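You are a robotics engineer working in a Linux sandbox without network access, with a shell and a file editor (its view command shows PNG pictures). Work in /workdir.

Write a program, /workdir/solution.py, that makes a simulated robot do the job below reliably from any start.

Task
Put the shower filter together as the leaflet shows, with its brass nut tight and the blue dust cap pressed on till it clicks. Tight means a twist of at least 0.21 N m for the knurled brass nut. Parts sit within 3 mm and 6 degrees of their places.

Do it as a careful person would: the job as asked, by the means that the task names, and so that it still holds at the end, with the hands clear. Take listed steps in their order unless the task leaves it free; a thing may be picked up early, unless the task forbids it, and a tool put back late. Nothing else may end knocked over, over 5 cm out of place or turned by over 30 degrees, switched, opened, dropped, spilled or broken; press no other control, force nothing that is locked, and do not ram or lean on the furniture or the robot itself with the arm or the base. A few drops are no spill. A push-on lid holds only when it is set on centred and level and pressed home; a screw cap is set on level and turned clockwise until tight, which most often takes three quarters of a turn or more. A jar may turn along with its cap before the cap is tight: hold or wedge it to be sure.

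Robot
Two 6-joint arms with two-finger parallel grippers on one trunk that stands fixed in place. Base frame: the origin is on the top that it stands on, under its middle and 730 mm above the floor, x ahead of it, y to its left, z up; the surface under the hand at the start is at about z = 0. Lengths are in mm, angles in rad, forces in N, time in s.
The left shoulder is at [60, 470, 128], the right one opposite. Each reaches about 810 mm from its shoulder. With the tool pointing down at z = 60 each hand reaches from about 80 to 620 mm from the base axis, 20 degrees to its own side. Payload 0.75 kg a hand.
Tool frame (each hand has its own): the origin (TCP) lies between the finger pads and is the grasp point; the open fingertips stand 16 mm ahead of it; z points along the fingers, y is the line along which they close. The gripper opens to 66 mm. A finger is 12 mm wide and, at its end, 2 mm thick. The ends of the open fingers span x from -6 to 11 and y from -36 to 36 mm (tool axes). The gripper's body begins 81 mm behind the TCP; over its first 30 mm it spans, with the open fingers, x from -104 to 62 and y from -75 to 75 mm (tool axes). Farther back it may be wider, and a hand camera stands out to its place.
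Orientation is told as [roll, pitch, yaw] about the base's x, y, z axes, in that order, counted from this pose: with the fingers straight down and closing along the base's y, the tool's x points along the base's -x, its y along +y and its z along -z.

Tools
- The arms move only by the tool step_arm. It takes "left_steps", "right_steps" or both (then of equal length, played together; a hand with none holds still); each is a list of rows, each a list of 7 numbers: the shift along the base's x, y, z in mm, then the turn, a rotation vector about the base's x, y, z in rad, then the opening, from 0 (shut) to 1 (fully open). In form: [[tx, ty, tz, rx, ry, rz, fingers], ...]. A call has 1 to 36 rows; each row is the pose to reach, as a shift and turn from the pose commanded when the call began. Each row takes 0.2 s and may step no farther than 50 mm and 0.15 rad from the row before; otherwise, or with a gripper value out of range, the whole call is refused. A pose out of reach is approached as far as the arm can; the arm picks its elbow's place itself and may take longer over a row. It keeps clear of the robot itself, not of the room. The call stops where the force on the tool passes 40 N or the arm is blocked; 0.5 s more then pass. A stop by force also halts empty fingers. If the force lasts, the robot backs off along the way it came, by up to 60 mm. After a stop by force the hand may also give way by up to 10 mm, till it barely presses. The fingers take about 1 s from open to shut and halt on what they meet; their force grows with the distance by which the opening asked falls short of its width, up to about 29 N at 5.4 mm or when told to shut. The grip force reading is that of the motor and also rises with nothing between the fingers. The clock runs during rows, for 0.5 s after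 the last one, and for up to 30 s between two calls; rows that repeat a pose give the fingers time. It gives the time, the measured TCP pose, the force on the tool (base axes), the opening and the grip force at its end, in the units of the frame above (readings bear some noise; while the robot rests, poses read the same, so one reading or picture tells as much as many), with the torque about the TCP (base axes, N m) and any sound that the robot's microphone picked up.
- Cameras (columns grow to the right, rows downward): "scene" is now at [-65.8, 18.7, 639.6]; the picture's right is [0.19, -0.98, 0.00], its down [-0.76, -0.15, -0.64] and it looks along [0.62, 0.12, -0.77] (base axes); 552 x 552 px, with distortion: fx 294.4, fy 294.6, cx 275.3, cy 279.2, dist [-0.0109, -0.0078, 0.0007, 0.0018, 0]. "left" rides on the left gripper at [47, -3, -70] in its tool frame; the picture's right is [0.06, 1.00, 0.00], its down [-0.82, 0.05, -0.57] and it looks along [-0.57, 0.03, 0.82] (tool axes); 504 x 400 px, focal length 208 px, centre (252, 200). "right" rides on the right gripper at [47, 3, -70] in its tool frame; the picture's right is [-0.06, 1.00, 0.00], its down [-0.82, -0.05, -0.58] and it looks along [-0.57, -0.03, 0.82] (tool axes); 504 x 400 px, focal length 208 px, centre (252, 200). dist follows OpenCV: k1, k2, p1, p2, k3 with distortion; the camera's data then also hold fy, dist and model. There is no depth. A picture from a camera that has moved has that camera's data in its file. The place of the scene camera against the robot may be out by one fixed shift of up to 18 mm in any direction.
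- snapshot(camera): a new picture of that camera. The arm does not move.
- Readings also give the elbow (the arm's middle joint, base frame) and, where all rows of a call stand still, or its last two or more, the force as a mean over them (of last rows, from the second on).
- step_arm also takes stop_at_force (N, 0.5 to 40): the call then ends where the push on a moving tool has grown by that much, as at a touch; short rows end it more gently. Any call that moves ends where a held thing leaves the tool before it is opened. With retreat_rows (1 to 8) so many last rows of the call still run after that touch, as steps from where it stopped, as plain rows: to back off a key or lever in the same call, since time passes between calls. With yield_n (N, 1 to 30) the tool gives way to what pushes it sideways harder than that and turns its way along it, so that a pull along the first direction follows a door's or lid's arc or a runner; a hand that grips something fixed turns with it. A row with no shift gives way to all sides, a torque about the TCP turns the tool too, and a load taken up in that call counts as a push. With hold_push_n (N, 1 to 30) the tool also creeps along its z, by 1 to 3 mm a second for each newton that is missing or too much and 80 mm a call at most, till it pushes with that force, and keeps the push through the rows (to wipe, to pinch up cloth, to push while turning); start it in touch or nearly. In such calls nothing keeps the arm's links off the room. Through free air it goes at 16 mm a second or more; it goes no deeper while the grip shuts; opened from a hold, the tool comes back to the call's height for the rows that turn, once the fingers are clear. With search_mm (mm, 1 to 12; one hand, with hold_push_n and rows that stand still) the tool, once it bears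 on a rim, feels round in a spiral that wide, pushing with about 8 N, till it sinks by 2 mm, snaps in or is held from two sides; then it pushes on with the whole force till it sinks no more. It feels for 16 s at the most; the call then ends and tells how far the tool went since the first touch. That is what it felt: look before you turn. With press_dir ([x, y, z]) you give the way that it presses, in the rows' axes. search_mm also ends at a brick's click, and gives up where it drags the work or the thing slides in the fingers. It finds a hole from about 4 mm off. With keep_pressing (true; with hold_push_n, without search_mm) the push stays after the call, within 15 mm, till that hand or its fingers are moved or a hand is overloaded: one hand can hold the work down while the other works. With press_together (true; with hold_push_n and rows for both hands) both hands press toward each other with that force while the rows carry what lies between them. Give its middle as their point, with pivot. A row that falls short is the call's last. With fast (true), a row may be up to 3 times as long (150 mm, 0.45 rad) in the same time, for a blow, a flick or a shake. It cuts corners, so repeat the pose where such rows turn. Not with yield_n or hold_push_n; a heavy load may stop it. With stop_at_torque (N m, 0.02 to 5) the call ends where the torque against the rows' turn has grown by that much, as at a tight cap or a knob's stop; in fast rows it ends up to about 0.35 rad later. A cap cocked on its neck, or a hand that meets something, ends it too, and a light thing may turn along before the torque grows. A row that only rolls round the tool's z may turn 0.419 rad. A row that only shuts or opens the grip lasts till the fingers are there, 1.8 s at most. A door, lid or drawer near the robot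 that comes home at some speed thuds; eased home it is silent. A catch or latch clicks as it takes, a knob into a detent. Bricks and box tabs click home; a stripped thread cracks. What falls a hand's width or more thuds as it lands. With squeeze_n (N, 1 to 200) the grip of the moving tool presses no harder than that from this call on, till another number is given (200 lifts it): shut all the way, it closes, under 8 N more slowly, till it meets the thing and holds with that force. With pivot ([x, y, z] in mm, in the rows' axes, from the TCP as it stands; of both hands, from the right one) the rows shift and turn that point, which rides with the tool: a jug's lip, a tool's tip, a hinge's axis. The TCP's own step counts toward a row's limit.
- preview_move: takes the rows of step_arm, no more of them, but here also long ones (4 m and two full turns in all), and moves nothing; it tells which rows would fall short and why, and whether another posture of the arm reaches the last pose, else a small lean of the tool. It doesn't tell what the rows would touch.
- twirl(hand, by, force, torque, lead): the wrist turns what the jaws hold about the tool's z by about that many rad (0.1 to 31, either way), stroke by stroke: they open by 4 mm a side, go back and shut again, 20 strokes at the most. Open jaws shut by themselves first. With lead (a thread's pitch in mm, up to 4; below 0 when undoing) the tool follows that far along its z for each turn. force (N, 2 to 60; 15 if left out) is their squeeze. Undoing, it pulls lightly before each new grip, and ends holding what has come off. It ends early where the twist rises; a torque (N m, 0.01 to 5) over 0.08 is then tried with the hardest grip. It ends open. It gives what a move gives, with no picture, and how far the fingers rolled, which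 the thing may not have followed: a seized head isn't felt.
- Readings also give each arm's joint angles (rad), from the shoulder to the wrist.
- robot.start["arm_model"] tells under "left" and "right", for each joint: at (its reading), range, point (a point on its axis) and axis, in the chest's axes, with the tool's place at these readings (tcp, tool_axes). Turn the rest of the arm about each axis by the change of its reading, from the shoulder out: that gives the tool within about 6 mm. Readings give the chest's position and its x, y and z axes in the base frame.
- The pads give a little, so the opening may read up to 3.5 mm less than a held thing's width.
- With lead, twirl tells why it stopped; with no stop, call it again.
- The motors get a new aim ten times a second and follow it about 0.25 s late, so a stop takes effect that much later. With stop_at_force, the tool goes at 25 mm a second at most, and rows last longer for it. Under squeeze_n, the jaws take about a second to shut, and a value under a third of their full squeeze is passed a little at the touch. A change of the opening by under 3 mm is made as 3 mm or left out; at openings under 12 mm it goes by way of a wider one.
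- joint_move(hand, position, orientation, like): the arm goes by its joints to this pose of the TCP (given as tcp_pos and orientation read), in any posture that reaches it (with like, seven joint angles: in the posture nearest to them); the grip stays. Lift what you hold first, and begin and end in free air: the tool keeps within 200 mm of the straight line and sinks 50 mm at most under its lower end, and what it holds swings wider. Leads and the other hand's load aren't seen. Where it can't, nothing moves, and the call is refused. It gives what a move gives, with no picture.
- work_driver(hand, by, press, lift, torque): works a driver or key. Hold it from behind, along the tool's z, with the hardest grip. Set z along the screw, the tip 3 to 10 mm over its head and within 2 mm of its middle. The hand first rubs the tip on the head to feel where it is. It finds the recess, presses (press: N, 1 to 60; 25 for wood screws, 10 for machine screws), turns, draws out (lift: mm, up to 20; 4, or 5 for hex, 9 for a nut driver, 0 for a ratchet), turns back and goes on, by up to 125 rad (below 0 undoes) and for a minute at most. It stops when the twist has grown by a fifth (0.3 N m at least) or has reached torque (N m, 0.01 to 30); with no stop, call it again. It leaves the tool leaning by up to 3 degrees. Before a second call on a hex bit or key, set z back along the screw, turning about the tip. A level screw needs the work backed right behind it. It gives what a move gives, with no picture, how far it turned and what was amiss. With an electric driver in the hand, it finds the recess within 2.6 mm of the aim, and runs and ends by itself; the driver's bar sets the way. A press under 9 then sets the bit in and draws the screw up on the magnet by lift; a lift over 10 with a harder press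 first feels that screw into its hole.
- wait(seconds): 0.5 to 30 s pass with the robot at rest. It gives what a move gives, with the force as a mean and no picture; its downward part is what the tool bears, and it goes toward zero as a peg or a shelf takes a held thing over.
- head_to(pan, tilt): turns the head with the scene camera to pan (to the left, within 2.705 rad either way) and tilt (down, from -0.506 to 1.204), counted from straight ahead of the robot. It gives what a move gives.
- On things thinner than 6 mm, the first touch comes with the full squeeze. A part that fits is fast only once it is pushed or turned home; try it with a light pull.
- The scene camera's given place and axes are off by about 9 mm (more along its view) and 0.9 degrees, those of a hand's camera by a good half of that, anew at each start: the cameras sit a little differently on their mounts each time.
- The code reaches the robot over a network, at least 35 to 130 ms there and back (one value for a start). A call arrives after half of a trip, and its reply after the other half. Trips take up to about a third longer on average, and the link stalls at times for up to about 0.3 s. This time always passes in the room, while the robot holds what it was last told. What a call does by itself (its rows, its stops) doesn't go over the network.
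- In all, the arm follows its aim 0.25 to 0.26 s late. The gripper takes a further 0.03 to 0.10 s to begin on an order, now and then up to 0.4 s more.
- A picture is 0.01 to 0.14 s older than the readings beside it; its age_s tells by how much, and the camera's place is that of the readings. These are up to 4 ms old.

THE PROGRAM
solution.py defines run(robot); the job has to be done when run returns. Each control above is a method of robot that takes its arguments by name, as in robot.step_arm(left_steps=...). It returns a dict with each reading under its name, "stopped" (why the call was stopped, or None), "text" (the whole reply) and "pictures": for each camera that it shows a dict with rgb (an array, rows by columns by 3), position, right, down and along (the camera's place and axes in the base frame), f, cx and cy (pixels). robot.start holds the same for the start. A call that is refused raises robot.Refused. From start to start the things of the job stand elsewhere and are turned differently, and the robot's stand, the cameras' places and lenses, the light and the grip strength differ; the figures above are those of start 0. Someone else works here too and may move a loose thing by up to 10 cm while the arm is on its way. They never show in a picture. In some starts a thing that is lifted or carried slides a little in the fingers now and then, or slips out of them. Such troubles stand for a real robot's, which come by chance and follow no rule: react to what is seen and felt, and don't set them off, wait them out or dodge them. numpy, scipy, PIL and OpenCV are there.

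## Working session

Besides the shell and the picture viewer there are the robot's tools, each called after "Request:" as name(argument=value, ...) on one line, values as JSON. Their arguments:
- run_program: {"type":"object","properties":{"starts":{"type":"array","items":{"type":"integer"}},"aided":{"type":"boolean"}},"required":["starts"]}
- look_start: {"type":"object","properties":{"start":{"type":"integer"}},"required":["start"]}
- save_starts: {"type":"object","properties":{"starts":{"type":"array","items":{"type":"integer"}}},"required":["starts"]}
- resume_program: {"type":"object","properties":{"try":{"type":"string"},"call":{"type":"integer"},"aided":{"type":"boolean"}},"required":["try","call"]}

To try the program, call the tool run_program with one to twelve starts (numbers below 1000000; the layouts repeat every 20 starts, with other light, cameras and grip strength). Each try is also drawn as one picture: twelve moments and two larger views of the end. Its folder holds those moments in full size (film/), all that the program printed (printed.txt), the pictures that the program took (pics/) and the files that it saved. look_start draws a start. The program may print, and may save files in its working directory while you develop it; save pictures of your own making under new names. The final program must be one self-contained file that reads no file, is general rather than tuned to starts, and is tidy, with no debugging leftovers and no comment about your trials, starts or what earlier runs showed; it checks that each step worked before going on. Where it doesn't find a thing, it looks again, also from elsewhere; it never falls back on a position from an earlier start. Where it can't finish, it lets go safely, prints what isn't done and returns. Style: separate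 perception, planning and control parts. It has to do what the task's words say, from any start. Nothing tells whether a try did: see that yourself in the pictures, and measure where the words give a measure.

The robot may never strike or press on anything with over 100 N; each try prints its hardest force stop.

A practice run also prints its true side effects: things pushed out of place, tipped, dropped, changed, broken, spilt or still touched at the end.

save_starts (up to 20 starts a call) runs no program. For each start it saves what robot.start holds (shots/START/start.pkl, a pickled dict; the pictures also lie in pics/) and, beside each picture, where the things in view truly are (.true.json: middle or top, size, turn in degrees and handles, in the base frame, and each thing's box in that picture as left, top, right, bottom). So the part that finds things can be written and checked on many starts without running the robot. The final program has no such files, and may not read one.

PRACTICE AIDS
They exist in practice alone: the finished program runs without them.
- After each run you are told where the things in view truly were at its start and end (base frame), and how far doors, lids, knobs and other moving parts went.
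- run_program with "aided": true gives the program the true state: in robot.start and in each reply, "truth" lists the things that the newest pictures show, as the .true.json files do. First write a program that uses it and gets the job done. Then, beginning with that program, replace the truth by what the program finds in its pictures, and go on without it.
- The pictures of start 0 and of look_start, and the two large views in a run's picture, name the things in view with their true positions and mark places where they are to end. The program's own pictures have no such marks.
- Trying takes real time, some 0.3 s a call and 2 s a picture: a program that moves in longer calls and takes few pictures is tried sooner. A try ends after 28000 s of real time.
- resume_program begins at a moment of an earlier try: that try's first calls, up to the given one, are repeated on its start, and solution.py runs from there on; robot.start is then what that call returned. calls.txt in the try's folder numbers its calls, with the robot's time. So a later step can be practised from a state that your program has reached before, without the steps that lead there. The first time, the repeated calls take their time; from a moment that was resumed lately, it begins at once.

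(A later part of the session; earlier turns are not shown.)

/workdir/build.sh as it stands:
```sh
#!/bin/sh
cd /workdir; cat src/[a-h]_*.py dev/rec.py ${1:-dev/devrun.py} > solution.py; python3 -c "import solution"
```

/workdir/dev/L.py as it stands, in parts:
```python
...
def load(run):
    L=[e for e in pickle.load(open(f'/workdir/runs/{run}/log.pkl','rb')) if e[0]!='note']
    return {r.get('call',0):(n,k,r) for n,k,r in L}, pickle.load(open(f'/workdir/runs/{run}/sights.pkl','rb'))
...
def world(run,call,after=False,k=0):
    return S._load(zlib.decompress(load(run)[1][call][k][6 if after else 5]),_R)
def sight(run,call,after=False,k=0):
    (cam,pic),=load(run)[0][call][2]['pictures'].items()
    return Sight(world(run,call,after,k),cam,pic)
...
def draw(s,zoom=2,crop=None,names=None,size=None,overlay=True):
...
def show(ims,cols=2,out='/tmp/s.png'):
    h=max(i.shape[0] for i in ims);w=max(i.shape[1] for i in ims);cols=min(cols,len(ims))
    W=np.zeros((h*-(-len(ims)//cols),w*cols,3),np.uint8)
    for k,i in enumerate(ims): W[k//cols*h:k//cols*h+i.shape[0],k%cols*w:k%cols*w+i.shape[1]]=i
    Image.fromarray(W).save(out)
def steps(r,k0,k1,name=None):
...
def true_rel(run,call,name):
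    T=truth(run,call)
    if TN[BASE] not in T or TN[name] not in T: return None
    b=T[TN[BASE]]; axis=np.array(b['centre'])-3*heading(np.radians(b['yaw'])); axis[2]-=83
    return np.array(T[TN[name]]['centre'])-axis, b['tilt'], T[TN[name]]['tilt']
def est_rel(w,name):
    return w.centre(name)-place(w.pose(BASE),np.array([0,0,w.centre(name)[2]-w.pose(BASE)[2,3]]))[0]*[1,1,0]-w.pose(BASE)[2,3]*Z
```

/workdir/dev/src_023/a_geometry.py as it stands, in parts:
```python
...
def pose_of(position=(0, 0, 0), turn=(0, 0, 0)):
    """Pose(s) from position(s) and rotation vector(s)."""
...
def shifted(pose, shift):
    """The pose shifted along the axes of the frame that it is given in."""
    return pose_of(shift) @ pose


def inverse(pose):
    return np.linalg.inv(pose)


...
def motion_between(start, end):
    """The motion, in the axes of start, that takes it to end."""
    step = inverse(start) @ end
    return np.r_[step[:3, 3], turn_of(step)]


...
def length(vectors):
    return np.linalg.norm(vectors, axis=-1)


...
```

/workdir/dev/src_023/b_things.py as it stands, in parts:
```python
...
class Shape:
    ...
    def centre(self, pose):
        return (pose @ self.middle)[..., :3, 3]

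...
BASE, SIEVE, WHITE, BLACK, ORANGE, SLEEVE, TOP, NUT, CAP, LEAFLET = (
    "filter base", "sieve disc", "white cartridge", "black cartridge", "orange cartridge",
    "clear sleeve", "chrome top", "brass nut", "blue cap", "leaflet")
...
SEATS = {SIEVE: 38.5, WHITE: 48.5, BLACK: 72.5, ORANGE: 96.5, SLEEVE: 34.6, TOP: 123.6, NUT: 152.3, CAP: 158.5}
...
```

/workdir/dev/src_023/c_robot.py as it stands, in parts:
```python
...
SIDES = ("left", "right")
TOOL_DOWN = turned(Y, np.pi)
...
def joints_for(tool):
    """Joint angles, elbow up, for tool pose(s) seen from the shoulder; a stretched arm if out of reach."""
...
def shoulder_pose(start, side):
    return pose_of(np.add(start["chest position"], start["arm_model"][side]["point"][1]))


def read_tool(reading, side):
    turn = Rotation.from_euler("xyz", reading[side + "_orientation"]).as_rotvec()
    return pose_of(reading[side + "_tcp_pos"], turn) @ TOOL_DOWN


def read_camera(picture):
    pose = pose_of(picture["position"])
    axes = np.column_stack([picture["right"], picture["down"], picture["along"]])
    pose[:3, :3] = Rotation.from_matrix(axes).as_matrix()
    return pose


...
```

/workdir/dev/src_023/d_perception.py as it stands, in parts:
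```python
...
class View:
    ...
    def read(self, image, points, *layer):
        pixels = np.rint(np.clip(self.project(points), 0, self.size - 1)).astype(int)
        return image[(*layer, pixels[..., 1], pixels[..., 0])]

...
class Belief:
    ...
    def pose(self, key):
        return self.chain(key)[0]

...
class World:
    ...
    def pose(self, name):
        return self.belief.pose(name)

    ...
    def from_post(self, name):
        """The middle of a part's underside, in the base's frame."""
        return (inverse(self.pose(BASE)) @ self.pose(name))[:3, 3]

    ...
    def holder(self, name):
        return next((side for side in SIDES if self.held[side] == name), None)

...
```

```bash
cd /workdir; ./build.sh; cd dev; OMP_NUM_THREADS=1 python3 -c "
from L import *
steps('023_start11',297,330,SLEEVE)
print()
steps('023_start11',376,392,SLEEVE)
print()
steps('023_start11',458,470,SLEEVE)
for k in (300,346,380,398,449,452,460,463,466,487,545):
    print(k,true_rel('023_start11',k,SLEEVE))
"
```

```text
297 r 36 [392.8, 55.9, 280.4] [ 963  480  897  157 1014 -218] [ -8 -14  -6] 
298 r 3 [395.0, 61.5, 273.4] [ 967  497  895  157  991 -218] [7 9 5] 
299 l 24 [362.5, 165.3, 171.7] [  597   -44  1962   616   789 -1117] [-1 -1 -2] 
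300 look l [  4.2  -4.1 183.7] [  4.5  -4.2 183. ] True B
301 look r [  4.5  -4.2 183. ] [  4.5  -4.2 183. ] True -
302 r 15 [  0.3  -1.4 123.3] [ 974  476 1126  185  799 -267] [ 9 11  2] 
303 r 4 [ -0.1  -1.  123.2] [ 970  476 1126  190  801 -250] [ 0  1 -3] 
304 r 4 [  0.3  -0.4 124. ] [ 967  476 1124  209  803 -283] [ 1  2 -1] 
305 r 4 [  0.1  -1.9 124.3] [ 965  476 1124  206  801 -269] [2 4 0] 
306 r 4 [  0.3  -1.1 124.9] [ 963  476 1124  220  805 -293] [-2 -3 -3] 
307 r 4 [  0.1  -2.5 125.8] [ 960  475 1121  216  806 -271] [3 3 1] 
308 r 4 [  0.4  -2.7 126.2] [ 958  475 1121  236  810 -326] [-5 -6 -5] 
309 r 4 [ -0.8  -1.5 127.2] [ 956  475 1117  253  820 -372] [-3 -4 -3] 
310 look l [ -0.8  -1.5 127.2] [ -0.2  -1.8 126.6] True B
311 look r [ -0.2  -1.8 126.6] [  0.1  -1.3 126.7] True -
312 r 4 [  1.2  -1.9 128. ] [ 953  475 1115  264  819 -374] [5 6 1] 
313 r 4 [ -0.7  -1.2 128.8] [ 949  475 1112  279  834 -407] [-5 -4 -4] 
314 r 4 [  2.   -1.9 131.1] [ 946  475 1110  293  827 -447] [4 6 2] 
315 r 4 [  1.9  -2.  130.6] [ 946  475 1110  290  826 -417] [ 1  2 -1] 
316 r 4 [  1.6  -2.4 129.5] [ 942  476 1112  304  829 -452] [ 1  0 -1] 
317 r 4 [  0.5  -1.2 129.2] [ 942  476 1112  300  831 -412] [-2 -2 -4] 
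318 r 4 [  0.9  -0.6 129.9] [ 941  476 1110  321  834 -464] [2 3 0] 
319 look l [  0.9  -0.6 129.9] [  1.1  -0.8 130. ] True B
320 look r [  1.1  -0.8 130. ] [  1.4  -0.3 130.1] True -
321 r 4 [  1.2  -2.  130.2] [ 937  476 1112  325  834 -469] [2 4 0] 
322 r 4 [  0.1  -1.4 129.8] [ 935  476 1112  337  841 -496] [4 8 3] 
323 r 4 [ -1.4  -1.5 130. ] [ 932  476 1108  335  848 -469] [-7 -7 -5] 
324 r 4 [ -1.1  -1.7 127.2] [ 930  482 1108  351  853 -524] [1 1 0] 
325 r 4 [  0.   -0.6 128.5] [ 929  482 1108  370  853 -564] [0 1 0] 
326 r 4 [ -1.2  -1.3 127.7] [ 929  482 1108  365  857 -546] [-3 -2 -2] 
327 r 4 [ -0.3  -2.2 128.6] [ 925  482 1108  363  850 -511] [-4 -4 -4] 
328 look l [ -0.3  -2.2 128.6] [  0.1  -2.4 128.5] True B
329 look r [  0.1  -2.4 128.5] [  0.3  -2.2 128.5] True -

376 r 4 [391.9, 57.5, 220.3] [ 862  552  990  564 1020 -850] [-9 -8 -7] 
377 r 4 [395.5, 58.1, 219.2] [ 860  560  981  560 1016 -805] [5 4 2] 
378 r 4 [392.4, 57.5, 223.7] [ 857  560  967  576 1044 -862] [-7 -8 -5] 
379 look l [  1.4  -1.9 134.4] [  1.3  -1.9 134.5] True B
380 look r [  1.3  -1.9 134.5] [  0.1  -2.1 134.8] True -
381 r 4 [  1.8  -2.3 131.1] [ 853  572  958  590 1052 -911] [-8 -8 -6] 
382 r 4 [  1.8  -3.1 130.5] [ 852  578  949  588 1059 -892] [-2 -1 -1] 
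383 r 4 [  2.4  -2.6 133.4] [ 850  578  944  600 1066 -927] [-1  1 -2] 
384 r 4 [  0.8  -2.8 132.8] [ 846  585  932  600 1082 -908] [-1  0 -2] 
385 r 4 [  1.   -2.8 132.6] [ 843  595  915  611 1105 -948] [0 2 0] 
386 r 4 [  1.1  -2.4 133.4] [ 840  600  906  623 1115 -969] [-8 -8 -5] 
387 r 4 [  2.2  -3.5 130.5] [ 836  614  890  621 1119 -927] [2 4 1] 
388 look l [  2.2  -3.5 130.5] [  3.   -3.3 130.4] True B
389 look r [  3.   -3.3 130.4] [  3.   -3.3 130.4] True -
390 r 4 [  1.6  -3.4 134.1] [ 833  613  880  634 1143 -979] [7 7 3] 
391 r 4 [  1.2  -3.2 134.3] [  829   623   864   644  1164 -1002] [-9 -8 -7] 

458 r 4 [386.6, 61.4, 140.6] [ 977  494 1360  269  515 -361] [4 5 0] 
459 look l [ 0.8 -0.1 45.8] [ 1.2  0.2 45. ] True B
460 look r [ 1.2  0.2 45. ] [ 1.4  0.3 45.2] True -
461 r 8 [-0.5  1.  35.1] [ 977  510 1361  276  515 -372] [2 2 0] 
462 look l [-0.5  1.  35.1] [ 0.9  2.6 35. ] True B
463 look r [ 0.9  2.6 35. ] [-10.9  -0.6  29.8] True -
464 r 8 [-9.   0.9 45.1] [ 977  483 1363  288  517 -380] [5 8 2] 
465 look l [-9.   0.9 45.1] [-8.8  0.9 45.1] False B
466 look r [-8.8  0.9 45.1] [-6.5  1.3 45.3] True -
467 r 15 [ -6.6  -0.2 188.3] [ 974  456  929  164  967 -218] [-6 -9 -8] 
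468 l 24 [ -6.1   0.6 189.5] [ -70 -431 1925    5 1637  -65] [-2  0  0] 
469 r 21 [  0.7   2.  177. ] [1239  531  916 -777 1100  998] [ 0  0 -3] 
300 (array([  6.15,   1.64, 229.  ]), 0, 1)
346 (array([  1.15,  -3.36, 175.  ]), 0, 2)
380 (array([  2.15,  -1.36, 181.  ]), 0, 2)
398 (array([  4.15,  -1.36, 181.  ]), 0, 3)
449 (array([  0.15,  -1.36, 167.  ]), 0, 2)
452 (array([  0.15,  -1.36, 156.  ]), 0, 2)
460 (array([ 0.15, -0.36, 92.  ]), 0, 2)
463 (array([-0.85, -0.36, 82.  ]), 0, 1)
466 (array([-1.85,  0.64, 97.  ]), 0, 3)
487 (array([ -8.85,  -2.36, 164.  ]), 0, 9)
545 (array([ -4.85,  -8.36, 154.  ]), 2, 8)
```

```bash
cd /workdir/dev; cat > cmd.py <<'EOF'
from L import *
def commands(run,side):
    """per call: commanded joints per row (tracked from the rows), measured joints"""
    C,_=load(run);st=C[0][2];sh=shoulder_pose(st,side)
    aim=shifted(TOOL_DOWN,np.add(st[side+'_tcp_pos'],4*Z));out={}
    q=joints_for(inverse(sh)@read_tool(st,side))
    for k in sorted(C)[1:]:
        n,kw,r=C[k]
        if n!='step_arm': continue
        q1=joints_for(inverse(sh)@read_tool(r,side))
        if side+'_steps' in kw:
            rows=np.array(kw[side+'_steps']);A=pose_of(aim[:3,3]+rows[:,:3],rows[:,3:6]);A[:,:3,:3]=A[:,:3,:3]@aim[:3,:3]
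            aim=A[-1];out[k]=(joints_for(inverse(sh)@A),q,q1)
            if r['stopped'] or 'hold_push_n' in kw or 'out of reach' in r['text']: aim=read_tool(r,side)
        q=q1
    return out
if __name__=='__main__':
    o=commands(sys.argv[1],sys.argv[2])
    for k in range(int(sys.argv[3]),int(sys.argv[4])):
        if k in o:
            c,q0,q1=o[k];f=lambda v:' '.join(f'{x*1e3:4.0f}' for x in v)
            print(k,'lead',f(c[-2]-c[-1]),'| moved',f(q1-q0),'| cmd-meas',f(c[-1]-q1))
EOF
OMP_NUM_THREADS=1 python3 cmd.py 023_start11 right 296 328
```

```text
297 lead   -4  -34   24    2   11   -2 | moved  414  229 -771  615 -595 -2499 | cmd-meas    9    1  -11  -17  -18   10
298 lead    3   17   -7   -5   -3    5 | moved    2   17   -1    2  -23   -3 | cmd-meas    5  -16  -15  -15    2    9
302 lead    4  -16    7    5   -3   -5 | moved    6  -19  225   28 -188  -49 | cmd-meas    3  -27   -6  -19   -8   17
303 lead    0    0    0   -0    0    5 | moved   -2   -0    1    4   -0   17 | cmd-meas    2  -23   -9  -20   -6   21
304 lead   -0    0    0    6   -0   -5 | moved   -3   -0   -0   20    1  -32 | cmd-meas    3  -24   -7  -24   -7   20
305 lead    0    0   -0    0    0    5 | moved   -2   -0   -2   -5    3   14 | cmd-meas    2  -24   -6  -14   -9   12
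306 lead   -0    0    0    5   -0   -4 | moved   -2    0   -1   16    1  -25 | cmd-meas    2  -24   -7  -21   -8   19
307 lead    0    0    0   -0   -0    4 | moved   -2   -1   -1   -6    1   25 | cmd-meas    2  -23   -6  -14   -8   10
308 lead    0    0   -0    5    3   -4 | moved   -2    0   -0   18    3  -55 | cmd-meas    2  -24   -7  -16   -7   10
309 lead    0    0    0    5    3   -4 | moved   -1   -1   -3   19   12  -48 | cmd-meas    1  -23   -4  -14  -15   13
312 lead    0    0    0    5   -0    0 | moved   -4    0   -1   11   -2   -3 | cmd-meas    4  -24   -6  -22   -8   17
313 lead    0   -0    0    5    2   -4 | moved   -3    1   -7   16   18  -32 | cmd-meas    3  -25   -0  -18  -20   12
314 lead   -0   18    0    6    0   -5 | moved   -2   -2    2   14  -10  -40 | cmd-meas    2  -18   -9  -17   -4   16
315 lead   -0   18    0    0    2    4 | moved   -1    0    1   -4   -3   29 | cmd-meas    1  -15   -8  -14   -4   11
316 lead   -0   19    0    6    2   -4 | moved   -3    2   -1   14    5  -34 | cmd-meas    3  -16   -6  -19   -6   20
317 lead   -0   -0    0    0    2    4 | moved   -1    1   -3   -4    4   40 | cmd-meas    1  -19   -4  -14   -9   13
318 lead    0    0   -0    5    2   -4 | moved   -2   -1    2   21    0  -52 | cmd-meas    2  -17   -9  -22   -4   15
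321 lead   -0   -0    0    0    2   -0 | moved   -4   -1    1    5    2   -6 | cmd-meas    4  -17   -7  -23   -4   20
322 lead    0   -0    0    5    2   -4 | moved   -2    0    0   13    7  -28 | cmd-meas    2  -18   -7  -19   -6   18
323 lead    0    0    0   -0    0    4 | moved   -2   -0   -2   -3    7   28 | cmd-meas    2  -17   -4  -16  -14   12
324 lead   -0   19    0    6    0   -4 | moved   -1    5    0   15    3  -53 | cmd-meas    1  -17   -7  -12  -10    7
325 lead    0    0    0    5   -0   -4 | moved   -2    1   -1   19    1  -42 | cmd-meas    2  -18   -5  -20   -9   18
326 lead    0    0    0   -0    0    4 | moved   -1   -0    0   -6    3   18 | cmd-meas    1  -17   -7  -12  -11    7
327 lead    0    0    0   -0   -2    4 | moved   -3   -1    1   -2   -7   37 | cmd-meas    3  -17   -7  -16   -8   12
```

```bash
cd /workdir/dev; cat > creep.py <<'EOF'
from cmd_ import *
import glob
rows=[]
for d in sorted(glob.glob(f'../runs/{sys.argv[1]}_*')):
    run=d[8:]
    for side in SIDES:
        o=commands(run,side);C,_=load(run);prev=None
        for k,(c,q0,q1) in o.items():
            if len(c)==4 and 'stop_at_torque' not in C[k][1] and 'squeeze_n' not in C[k][1]:
                lead=c[-2]-c[-1];mv=q1-q0;still=abs(lead)<7e-4
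                if prev and k-prev[0]<=3: rows.append((still,mv,prev[1],prev[2],lead,prev[3]))
                prev=(k,still,mv,lead)
            else: prev=None
st,mv,pst,pmv,lead,plead=(np.array(x) for x in zip(*rows))
for j in range(6):
    s=st[:,j];b=s&pst[:,j];big=b&(abs(pmv[:,j])>1.5e-3);aft=s&~pst[:,j]
    print('j',j+1,'still',s.sum(),'of',len(s),'rms',(mv[s,j].std()*1e3).round(1),'>1.5:',(abs(mv[s,j])>1.5e-3).mean().round(2),'| after unintended move: next same-dir mean',(np.mean(mv[big,j]*np.sign(pmv[big,j]))*1e3).round(1),'prev',(np.mean(abs(pmv[big,j]))*1e3).round(1),big.sum(),'| after intended: along',(np.mean(mv[aft,j]*np.sign(plead[aft,j]))*1e3).round(1))
EOF
mv cmd.py cmd_.py; OMP_NUM_THREADS=1 python3 creep.py 023
```

```text
j 1 still 3728 of 3872 rms 1.2 >1.5: 0.15 | after unintended move: next same-dir mean 1.7 prev 2.5 518 | after intended: along -0.5
j 2 still 2935 of 3872 rms 1.3 >1.5: 0.12 | after unintended move: next same-dir mean -0.5 prev 2.1 248 | after intended: along 0.1
j 3 still 3548 of 3872 rms 5.0 >1.5: 0.52 | after unintended move: next same-dir mean 2.6 prev 4.7 1668 | after intended: along -1.0
j 4 still 1937 of 3872 rms 2.0 >1.5: 0.36 | after unintended move: next same-dir mean 0.6 prev 2.8 334 | after intended: along -0.6
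j 5 still 1393 of 3872 rms 3.5 >1.5: 0.52 | after unintended move: next same-dir mean 1.1 prev 3.5 294 | after intended: along -0.1
j 6 still 779 of 3872 rms 5.6 >1.5: 0.19 | after unintended move: next same-dir mean -1.0 prev 8.1 76 | after intended: along 0.0
```

```bash
cd /workdir/dev; export OMP_NUM_THREADS=1; python3 cmd_.py 023_start16 left 150 200 | cut -c1-130; python3 cmd_.py 023_start3 left 112 140
```

```text
150 lead    0   21    7   -4   -2   -5 | moved    3  -68  426   -8 -444    2 | cmd-meas   -5   -8  -12   14    5  -10
151 lead    0    0    0    0    0    0 | moved   -1   -0    1    2   -1   -2 | cmd-meas   -5   -8  -13   11    6   -8
152 lead    0   21   -7   -0    2   -5 | moved    1  -22 -326    4  346   -2 | cmd-meas   -4  -14   -5    8   -3   -5
154 lead    0    0    0    0    0    0 | moved   -0    1   -3    0    2   -0 | cmd-meas   -4  -15   -2    8   -5   -5
156 lead    3  -21    7    5   -2   -5 | moved  100 -990 1668   31 -616  -71 | cmd-meas    0   25    5    9  -28   -6
158 lead    4   21    7   -5   -2    5 | moved   31  105   51  -26 -150   53 | cmd-meas  -12    5   -2   18  -19  -29
159 lead   -0  -21    0    1   -2   -5 | moved    1  -29    1   -6   -5    2 | cmd-meas  -11   21   -1   21  -16  -30
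160 lead    0   20   -0    3    0   -4 | moved    3   21   -1    2    3   -6 | cmd-meas  -14    5    1   17  -20  -26
161 lead   -0  -20    0   -3   -0    4 | moved   -2  -22    2   -4    0    4 | cmd-meas   -9   21   -2   17  -17  -23
163 lead   -4   20    7    3   -2   -4 | moved  -10   75   31   17  -88  -30 | cmd-meas   -9    9   -5   19  -19  -24
164 lead   -0  -20    0    5   -2   -5 | moved    3  -19    1    5  -10   -6 | cmd-meas  -13   24   -5   19  -13  -24
165 lead    0   19   -0   -5    2    5 | moved   -1    9   -1   -1    4    5 | cmd-meas   -9   18   -4   15  -18  -22
166 lead    0    0    0    0    0    0 | moved    2   -0    0   -4   -1    4 | cmd-meas  -12   18   -4   19  -17  -26
167 lead    4  -20   -7   -4    2    4 | moved    9 -120  -62   -2  179    9 | cmd-meas  -17   24   -8   16  -13  -28
169 lead   -4   20   -8   -4    3   -5 | moved -138 1020 -1801  -13  778   23 | cmd-meas    2  -13   -8   10   -4   -2
173 lead    0   20   -0   -0    2    5 | moved    2   23   -4    4   20   48 | cmd-meas   -2  -16   -6    7   -8   -1
174 lead    0    0    0   -4   -0   -5 | moved    1   -0   -8   -6    0  -36 | cmd-meas   -0  -15   -1    9   -6   -5
175 lead    0    0    0   -4    2    5 | moved    3   -2   -6   -5    6    9 | cmd-meas   -2  -14   -3   10   -6   -6
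176 lead    0   20   -0   -4    2    5 | moved    4   13   -2   -8    3   22 | cmd-meas   -3  -20   -7   11   -2   -2
177 lead    0    0    0   -4    2    5 | moved    4   -1    1  -10   -0   39 | cmd-meas   -4  -16  -11   11    2   -3
178 lead    0   -0    0   -4    2    5 | moved    5    0   -1  -14    2   48 | cmd-meas   -4  -18   -8   14    1   -8
179 lead    0    0    0   -4    2    5 | moved    4   -2  -12  -11   15   45 | cmd-meas   -4  -16    3   12  -11   -6
182 lead    0   20   -0   -4    2    5 | moved    3   10  -21  -11   11   44 | cmd-meas   -2  -21   12   11  -12   -2
183 lead    0   20   -0   -4    2    5 | moved    3   10  -19   -7   18   34 | cmd-meas   -3  -22    9   12  -15   -5
184 lead   -0  -20    8   -4   -3   -5 | moved    4  -23   46   -3  -44   -6 | cmd-meas   -3  -26    6   12  -11   -2
185 lead    0   20   -0   -4    3    5 | moved    1    8   -5  -14   18   56 | cmd-meas   -0  -24    6   12  -14   -1
186 lead    0    0    0   -4   -0    5 | moved    4   -0   -5   -8   -1   10 | cmd-meas   -3  -23    6   14  -10    0
187 lead    0   20   -0   -4    2    5 | moved    4    5   -6   -8   12   53 | cmd-meas   -3  -22    8   14  -16   -3
188 lead    0    0    0   -4   -0    5 | moved    4   -2   -3   -8   -0   11 | cmd-meas   -3  -21    4   11  -13   -3
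191 lead    0   20   -0   -4    2    5 | moved    5    1    8  -11   -2   62 | cmd-meas   -4  -17   -7   14   -6   -5
192 lead   -4    0   -0    4    0   -5 | moved   -4    0    1   21   -3  -58 | cmd-meas   -6  -20    0   13   -8   -6
193 lead   -0   -0    0   -4    2    5 | moved    0   -2   -2  -21    8   54 | cmd-meas   -3  -19    4   14  -12    2
194 lead    0   20   -0   -4   -2    5 | moved    1    4    1  -10   -8   38 | cmd-meas   -3  -18   -0   16   -6   -2
195 lead    0    0    0    4    0    5 | moved   -0    3  -13    7    8    6 | cmd-meas   -2  -22   15   10  -18    0
196 lead   -4  -20    8    4   -2   -5 | moved   -5   -6   28   18  -21  -58 | cmd-meas   -3  -27    1   10  -11   -4
197 lead    0    0    0   -4    2   -5 | moved    1    2  -14   -7   14   -7 | cmd-meas   -3  -25   15   13  -20    2
113 lead   -1   17   11    4   -5   -5 | moved   -4   40   31    7  -73  -19 | cmd-meas   -2   13  -11   10  -16   -8
114 lead    0    0    0    4   -5   -0 | moved   -2    2   -2   10   -5   -4 | cmd-meas   -2   10   -6    5  -16   -8
115 lead    0    0    0    0    0    0 | moved    0   -1    1   -3   -2    2 | cmd-meas   -2   11   -7    8  -14   -9
116 lead   -0  -17  -11   -4    5    5 | moved   -1  -87  -56   -6  139    5 | cmd-meas   -3   10   -5   13  -14  -15
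118 lead   -1   17  -12    4    5   -5 | moved -115  516 -1187    5  663  -88 | cmd-meas   -3   -9    3    8  -11   -0
122 lead    0   17   -1   -4    5    5 | moved   -0   24    1   -2   10    7 | cmd-meas   -1  -10    0    6  -10   -2
123 lead   -0    0    0    0    0   -5 | moved   -0    0    0    0   -0  -63 | cmd-meas   -1  -10    1    8  -10   -0
124 lead    0    0    0    0    0   -5 | moved    0   -1    3   -0   -3  -58 | cmd-meas   -1   -8   -2    8   -7    1
125 lead    0   -0    0    0   -0   -5 | moved   -0    1   -2    1    2  -42 | cmd-meas   -1  -11    3    7  -12    4
126 lead    0    0    0   -4   -0    5 | moved   -1   -0    1   -1   -3   59 | cmd-meas   -0   -9    0    7   -8    1
127 lead    0    0    0   -0    5    5 | moved    0    0   -0    3    3   22 | cmd-meas   -1  -10    1    5  -12   -3
128 lead    0    0   -0   -4   -5    5 | moved   -0    1   -1   -5   -7   57 | cmd-meas   -1  -11    2    9   -5    2
131 lead    0    0    0   -0    5   -5 | moved   -0   -1    2    3    8   -3 | cmd-meas   -1   -9   -1    5   -9   -1
132 lead    0    0    0    0   -5   -5 | moved    0    0   -2    1    0  -61 | cmd-meas   -1  -10    3    8  -11    0
133 lead    0    0    0   -4   -0    5 | moved    0   -0    0   -2   -0   56 | cmd-meas   -1  -10    1    7   -9   -2
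134 lead    0    0    0    0    0   -5 | moved   -0    0   -0    1    0  -49 | cmd-meas   -1  -10    1    7  -10   -3
135 lead    0    0    0    0    0   -5 | moved    0    1   -1   -0   -1  -22 | cmd-meas   -1  -10    2    8   -9   -5
136 lead   -0    0    0   -4   -0    5 | moved   -0    0   -0   -2   -1   57 | cmd-meas   -1  -10    1    9   -8    1
137 lead    0   -0    0   -0    5    5 | moved    0   -1    1    1    6   58 | cmd-meas   -1   -9   -0    7  -13   -2
```

```bash
cd /workdir/dev; OMP_NUM_THREADS=1 python3 -c "
from cmd_ import *
o=commands('023_start16','left');C,_=load('023_start16');w=None
for k in range(169,200):
    if k in o:
        r=C[k][2];j=np.delete(r['left_joint angles'],2)
        print(k,(j*1e3).astype(int),np.rint(o[k][2]*1e3).astype(int),np.rint(o[k][0][-1]*1e3).astype(int),r['left_tcp_pos'],np.rint(r['left_force']))
    elif k in _: print(k,world('023_start16',k,1).from_post(BLACK),true_rel('023_start16',k,BLACK))
"
```

```text
169 [1225  607  754    9 1553    5] [-1225   607   757    -9  1551    -7] [-1223   594   748     0  1547    -9] [247.4, -56.1, 207.6] [-3.  6. -6.]
171 [ -0.68  -2.03 185.96] (array([  0.92,  -2.2 , 197.  ]), 0, 0)
172 [ -0.6   -2.13 185.87] (array([  0.92,  -2.2 , 197.  ]), 0, 0)
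173 [1222  632  747    7 1576  -44] [-1222   632   746    -6  1576    43] [-1223   616   740     1  1568    42] [249.2, -53.8, 196.2] [-2.  9. -5.]
174 [1222  632  738   12 1576   -7] [-1221   632   738   -12  1576     6] [-1221   617   737    -3  1570     1] [249.0, -55.0, 199.0] [-2.  5. -3.]
175 [1218  630  730   16 1585  -16] [-1218   630   731   -17  1582    16] [-1220   617   728    -7  1576    10] [249.4, -54.4, 201.7] [-6. 15. -9.]
176 [1215  642  731   24 1585  -40] [-1214   643   729   -25  1585    38] [-1217   624   722   -14  1583    36] [250.2, -54.8, 195.2] [ 1. -3.  1.]
177 [1210  642  731   37 1585  -77] [-1209   642   730   -36  1585    77] [-1213   626   719   -24  1586    74] [250.5, -54.5, 195.7] [-1.  0. -2.]
178 [1204  641  730   49 1587 -126] [-1204   642   729   -50  1586   125] [-1209   624   721   -36  1587   117] [250.4, -54.4, 196.1] [ 4. -9.  2.]
179 [1201  641  716   59 1604 -169] [-1200   640   717   -60  1601   169] [-1204   624   720   -48  1590   164] [250.2, -53.0, 200.7] [-6. 16. -8.]
180 [  2.29   0.54 178.  ] (array([  1.92,   0.8 , 189.  ]), 0, 2)
181 [  2.16   0.49 177.97] (array([  2.92,   0.8 , 189.  ]), 0, 2)
182 [1197  651  695   72 1614 -213] [-1197   651   696   -71  1612   213] [-1199   630   707   -60  1600   211] [250.1, -54.5, 201.6] [-6. 16. -8.]
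183 [1196  660  675   77 1632 -246] [-1194   661   676   -78  1630   247] [-1196   639   686   -66  1616   241] [250.5, -54.0, 201.8] [-6. 16. -8.]
184 [1190  639  719   82 1590 -241] [-1190   637   722   -81  1587   241] [-1193   612   728   -69  1575   239] [252.3, -54.3, 201.4] [-4.  9. -7.]
185 [1190  646  717   94 1606 -297] [-1189   645   717   -95  1604   297] [-1189   621   723   -82  1591   297] [249.5, -53.0, 198.3] [ 2. -9.  2.]
186 [1187  644  712  101 1604 -307] [-1185   645   712  -103  1603   307] [-1188   622   718   -89  1593   308] [250.2, -53.7, 200.3] [  4. -11.   5.]
187 [1182  648  709  110 1614 -360] [-1182   649   706  -111  1616   360] [-1184   627   713   -97  1599   357] [250.2, -52.4, 199.6] [-6. 13. -8.]
188 [1178  648  702  119 1616 -374] [-1178   648   703  -119  1615   371] [-1181   627   707  -107  1602   368] [250.9, -52.5, 201.8] [ 3. -8.  2.]
189 [  2.32   0.52 178.79] (array([  2.92,   0.8 , 190.  ]), 0, 2)
190 [  2.2    0.56 178.74] (array([  2.92,   0.8 , 190.  ]), 0, 2)
191 [1173  648  710  129 1613 -435] [-1173   649   711  -130  1613   434] [-1177   632   704  -116  1607   428] [251.3, -51.8, 199.0] [-0. -0. -2.]
192 [1176  648  712  108 1611 -375] [-1176   649   712  -109  1610   376] [-1182   628   712   -96  1603   370] [253.5, -51.4, 198.2] [  6. -14.   7.]
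193 [1176  648  707  131 1621 -431] [-1176   647   709  -130  1618   430] [-1178   628   713  -116  1606   432] [249.2, -51.6, 200.1] [-7. 14. -9.]
194 [1176  651  710  140 1611 -468] [-1175   651   711  -141  1610   469] [-1178   633   710  -125  1604   466] [248.3, -53.8, 198.0] [-4.  7. -4.]
195 [1175  651  702  134 1616 -476] [-1175   654   697  -134  1618   474] [-1177   632   712  -124  1600   474] [249.7, -53.6, 200.4] [ 0. -0.  1.]
196 [1180  648  723  115 1599 -417] [-1180   647   725  -116  1597   416] [-1183   621   725  -106  1586   412] [250.3, -53.3, 195.2] [-5. 10. -6.]
197 [1180  648  714  122 1611 -408] [-1179   650   711  -123  1612   409] [-1183   625   726  -110  1592   411] [249.2, -52.9, 198.1] [-6. 16. -9.]
198 [  0.72   0.94 175.13] (array([  0.92,   0.8 , 186.  ]), 0, 2)
199 [  0.6    0.83 175.11] (array([  0.92,   0.8 , 187.  ]), 0, 2)
```

```bash
cd /workdir/dev; cat > after.py <<'EOF'
from L import *
import glob
res=[]
for d in sorted(glob.glob(f'../runs/{sys.argv[1]}_*')):
    run=d[8:];C,_=load(run);st=C[0][2];last=None
    mount={s:inverse(read_tool(st,s))@read_camera(st['pictures'][s]) for s in SIDES};sh={s:shoulder_pose(st,s) for s in SIDES}
    for k in sorted(C)[1:]:
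        n,kw,r=C[k]
        if n=='step_arm': last=(k,kw,r)
        elif n=='snapshot' and kw['camera']!='scene' and last and kw['camera']+'_steps' in last[1]:
            s=kw['camera'];T=read_camera(r['pictures'][s])@inverse(mount[s]);T0=read_tool(last[2],s)
            dq=joints_for(inverse(sh[s])@T)-joints_for(inverse(sh[s])@T0)
            res.append([length((T-T0)[:3,3]),*dq*1e3,len(last[1][s+'_steps'])])
            if run=='023_start16' and 170<k<200: print(k,np.round(res[-1],1))
res=np.array(res);print(len(res),np.percentile(res[:,0],[50,75,90,97,99.5]),res[:,1:7].std(0))
EOF
OMP_NUM_THREADS=1 python3 after.py 023; python3 -c "
from L import *
C,_=load('023_start16');print(C[182][2]['text']);print(np.round(C[182][1]['left_steps'],4).tolist());print(C[181][2]['text'])"
```

```text
171 [ 1.1 -0.4  0.5 -2.5 -2.2  0.5  1.8 23. ]
181 [ 0.7  1.3  3.6 -8.3 -1.7  6.6  0.1  4. ]
190 [ 0.5  1.4  3.7 -5.7 -2.4  3.7  0.7  4. ]
199 [ 0.7  0.9  3.8 -7.8 -0.7  4.3 -0.5  4. ]
1455 [0.59 0.77 0.96 1.14 1.34] [1.17 1.95 3.33 2.03 2.35 2.39]
time: 340.9
left_tcp_pos: [250.1, -54.5, 201.6]
left_orientation: [-0.03, -0.194, -1.417]
left_force: [-6.4, 16.1, -7.6]
left_torque: [-0.24, -0.16, 0.07]
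left_finger_gap: 41.9
left_grasp_force: 15.3
left_joint angles: [1.197, 0.651, 0.0, 0.695, 0.072, 1.614, -0.213]
left_elbow: [144.0, 256.9, 331.0]
right_tcp_pos: [192.2, -163.0, 199.5]
right_orientation: [-0.01, -0.681, 1.047]
right_force: [1.3, 0.1, -0.2]
right_torque: [-0.02, -0.02, -0.05]
right_finger_gap: 66.0
right_grasp_force: 0.1
right_joint angles: [1.246, -0.466, 0.0, 2.265, -0.215, 0.686, 0.321]
right_elbow: [34.1, -547.0, 423.0]
left joints allow a turn about the tool's z of: [2.793, -3.142]
chest position: [-0.2, -0.0, 128.0]
chest axes: [[1.0, 0.0, 0.0], [0.0, 1.0, 0.0], [0.0, 0.0, 1.0]]
head pan, tilt: [-0.023, 0.969]
[[1.8824, -0.4237, -3.9419, 0.0078, 0.0066, -0.0013, 0.0], [-0.3135, -1.2484, -10.0273, 0.0185, 0.0133, -0.0507, 0.0], [-0.3135, -1.2484, -10.0273, 0.0185, 0.0133, -0.0507, 0.0], [0.0861, 0.0006, 0.8372, -0.0001, 0.002, -0.0451, 0.0]]
taken
```

```bash
cd /workdir/dev; cat > slack.py <<'EOF'
from L import *
import glob,re
out=[]
for d in sorted(glob.glob(f'../runs/{sys.argv[1]}_*')):
    run=d[8:];C,Sg=load(run)
    ev={(int(m.group(1)),m.group(2)) for m in re.finditer(r'\[(\d+)\] +slack (.*)',open(d+'/trace.txt').read())}
    for k,name in sorted(ev):
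        if name==BASE or k not in Sg: continue
        a,b=world(run,k),world(run,k,1)
        if not a.holder(name): continue
        t=true_rel(run,k,name)
        if t is None or length(t[0][:2])>15: continue
        ea,eb=est_rel(a,name)-t[0],est_rel(b,name)-t[0]
        ch=motion_between(a.belief.values[name],b.belief.values[name])
        tilt=lambda w:np.degrees(np.arccos(w.pose(name)[2,2]))
        out.append((run[9:],k,name,length(ea[:2]),length(eb[:2]),ea[2],eb[2],length(ch[:3]),np.degrees(length(ch[3:5])),tilt(a)-t[2],tilt(b)-t[2],t[0][2]))
pickle.dump(out,open('/tmp/slack.pkl','wb'))
for n in SEATS:
    A=np.array([o[3:] for o in out if o[2]==n])
    if len(A): print(n,len(A),'xy before/after',A[:,0].mean().round(2),A[:,1].mean().round(2),'z',abs(A[:,2]).mean().round(2),abs(A[:,3]).mean().round(2),'jump',np.percentile(A[:,4],[50,90]).round(1),'tilt err',abs(A[:,6]).mean().round(1),abs(A[:,7]).mean().round(1))
for o in out:
    if o[7]>3: print(o[:3],np.round(o[3:],1))
EOF
OMP_NUM_THREADS=1 python3 slack.py 023
```

```text
sieve disc 4 xy before/after 0.85 0.42 z 1.14 0.3 jump [1.3 2.1] tilt err 1.8 0.5
white cartridge 23 xy before/after 0.86 0.83 z 0.92 1.11 jump [1.2 1.6] tilt err 1.2 0.7
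black cartridge 10 xy before/after 1.08 1.04 z 1.36 0.44 jump [1.3 2.1] tilt err 2.0 0.5
orange cartridge 8 xy before/after 1.14 1.03 z 2.05 1.11 jump [1.3 3.1] tilt err 0.9 0.3
clear sleeve 43 xy before/after 1.33 1.65 z 3.25 3.31 jump [ 2.3 11.1] tilt err 25.8 25.3
chrome top 5 xy before/after 0.93 0.71 z 2.89 1.51 jump [1.2 2.6] tilt err 1.2 0.4
brass nut 11 xy before/after 1.09 1.32 z 0.48 0.65 jump [0.8 1.6] tilt err 1.2 1.1
blue cap 46 xy before/after 0.7 2.77 z 0.28 1.82 jump [2.8 4. ] tilt err 1.1 1.0
('11', 422, 'clear sleeve') [  0.8   0.9   5.    1.1   4.1   1.5   0.7   2.2 167. ]
('11', 463, 'clear sleeve') [ 0.6  1.5 -0.  -6.1 13.4 13.4  1.7  9.8 82. ]
('11', 472, 'clear sleeve') [  0.3   4.4  -1.1   1.2   3.4   2.2  -9.5  -8.2 226. ]
('11', 478, 'clear sleeve') [  4.3   4.3   1.1  11.8  12.3   6.4 -11.9  -5.6 175. ]
('11', 487, 'clear sleeve') [  5.7   8.9  10.8  18.7  11.    4.9  -5.3  -0.6 164. ]
('11', 503, 'clear sleeve') [  6.9   6.1  17.7  25.7   8.2   4.2  -4.4  -0.7 151. ]
('11', 521, 'clear sleeve') [  4.1   4.3  26.5  29.6   4.3   3.4  -3.    0.4 146. ]
('11', 542, 'clear sleeve') [  1.9   2.5  27.5  17.   11.1   7.3  -3.2   1.1 123. ]
('11', 545, 'clear sleeve') [  1.4   2.6  14.8   1.4  14.5   6.4  -4.7   0.8 154. ]
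('11', 601, 'clear sleeve') [ 0.6  1.9 -0.6 -6.  13.8 13.   3.1 10.1 81. ]
('11', 604, 'clear sleeve') [ 1.2  0.6 -6.8  0.5  8.4  4.4  1.4 -0.5 97. ]
('12', 650, 'blue cap') [  0.9   2.5   0.3  -1.9   3.6   0.8  -2.   -1.3 177. ]
('12', 655, 'blue cap') [  0.7   2.   -0.2  -2.    3.2   0.4  -2.1  -1.7 180. ]
('12', 661, 'blue cap') [  0.8   2.   -0.5  -2.    3.1   0.5  -1.2  -1.6 179. ]
('12', 683, 'blue cap') [  1.    2.2   0.2  -1.3   3.    0.8  -2.3  -1.5 175. ]
('12', 692, 'blue cap') [  0.3   3.   -0.2  -1.9   3.2   1.   -2.4  -1.4 177. ]
('16', 440, 'clear sleeve') [  1.4   1.4   4.3   1.6   3.2   1.8  -1.7   0.1 167. ]
('17', 339, 'clear sleeve') [ 1.4  0.4 -1.7  0.3  3.8  2.1  1.5 -0.5 84. ]
('18', 303, 'clear sleeve') [ 0.7  0.7 -1.6 -0.6  3.9  2.9  1.7 -0.8 83. ]
('2', 320, 'clear sleeve') [   0.5    2.8   -0.5   -2.4    3.5    6.6 -176.4 -173.4   82. ]
('5', 1462, 'blue cap') [  0.6   3.1   0.1  -2.6   3.9   1.5  -2.5  -1.5 176. ]
('5', 1477, 'blue cap') [  0.5   3.8  -0.2  -2.3   3.8   0.6  -1.8  -1.2 184. ]
('5', 1483, 'blue cap') [  0.6   3.8   0.5  -2.    4.3   2.5  -1.5   0.1 180. ]
('5', 1492, 'blue cap') [  0.5   4.2  -0.4  -2.6   4.2   0.5  -1.   -1.5 179. ]
('5', 1507, 'blue cap') [  0.8   4.   -0.3  -2.2   3.7   0.8  -1.4  -1.7 181. ]
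('5', 1516, 'blue cap') [  0.9   3.6   0.1  -2.2   3.6   1.   -1.8  -1.1 178. ]
('5', 1522, 'blue cap') [  1.    4.1   0.1  -2.    3.9   0.4  -1.3  -1.  178. ]
('5', 1531, 'blue cap') [  0.8   4.4   0.2  -2.1   4.3   1.3  -2.   -0.6 177. ]
('5', 1534, 'blue cap') [  0.4   2.7   0.1  -1.8   3.7   0.9  -1.4  -0.5 173. ]
('5', 1537, 'blue cap') [  0.4   3.3  -0.2  -2.1   3.2   1.   -0.3  -1.2 180. ]
('5', 1546, 'blue cap') [  0.5   3.9  -0.1  -2.3   4.2   0.9  -1.2  -0.5 178. ]
('5', 1555, 'blue cap') [  1.    3.8  -1.   -2.7   3.2   0.3  -0.7  -0.6 178. ]
('5', 1564, 'blue cap') [  1.2   4.3   0.   -2.    3.9   0.6  -1.9  -1.2 178. ]
('5', 1573, 'blue cap') [  0.6   3.7   0.1  -1.8   3.6   0.6  -1.2  -0.6 179. ]
('5', 1582, 'blue cap') [  0.4   3.7  -0.1  -2.2   4.2   1.3  -2.2  -0.9 179. ]
('5', 1612, 'blue cap') [  0.9   3.2  -0.3  -2.4   3.    0.3  -1.   -0.8 182. ]
('7', 316, 'orange cartridge') [  2.9   1.5   5.1   1.1   4.    3.1  -1.9   1.  189. ]
('7', 356, 'clear sleeve') [  1.8   1.    0.3   1.3   5.6   2.9  -2.7  -0.5 230. ]
('7', 416, 'chrome top') [  1.    0.8   5.4   1.9   3.5   0.7  -0.5  -0.6 187. ]
```

```bash
cd /workdir/dev; OMP_NUM_THREADS=1 python3 -c "
from L import *
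ims=[]
for run,k in (('023_start5',1477),('023_start12',655)):
    a=sight(run,k);b=sight(run,k,1);c=a.world.centre(CAP)
    ims+=[draw(a,6,(c,38),[CAP],overlay=False),draw(a,6,(c,38),[CAP]),draw(b,6,(c,38),[CAP])]
show(ims,3)
"
```

```text
(no output)
```

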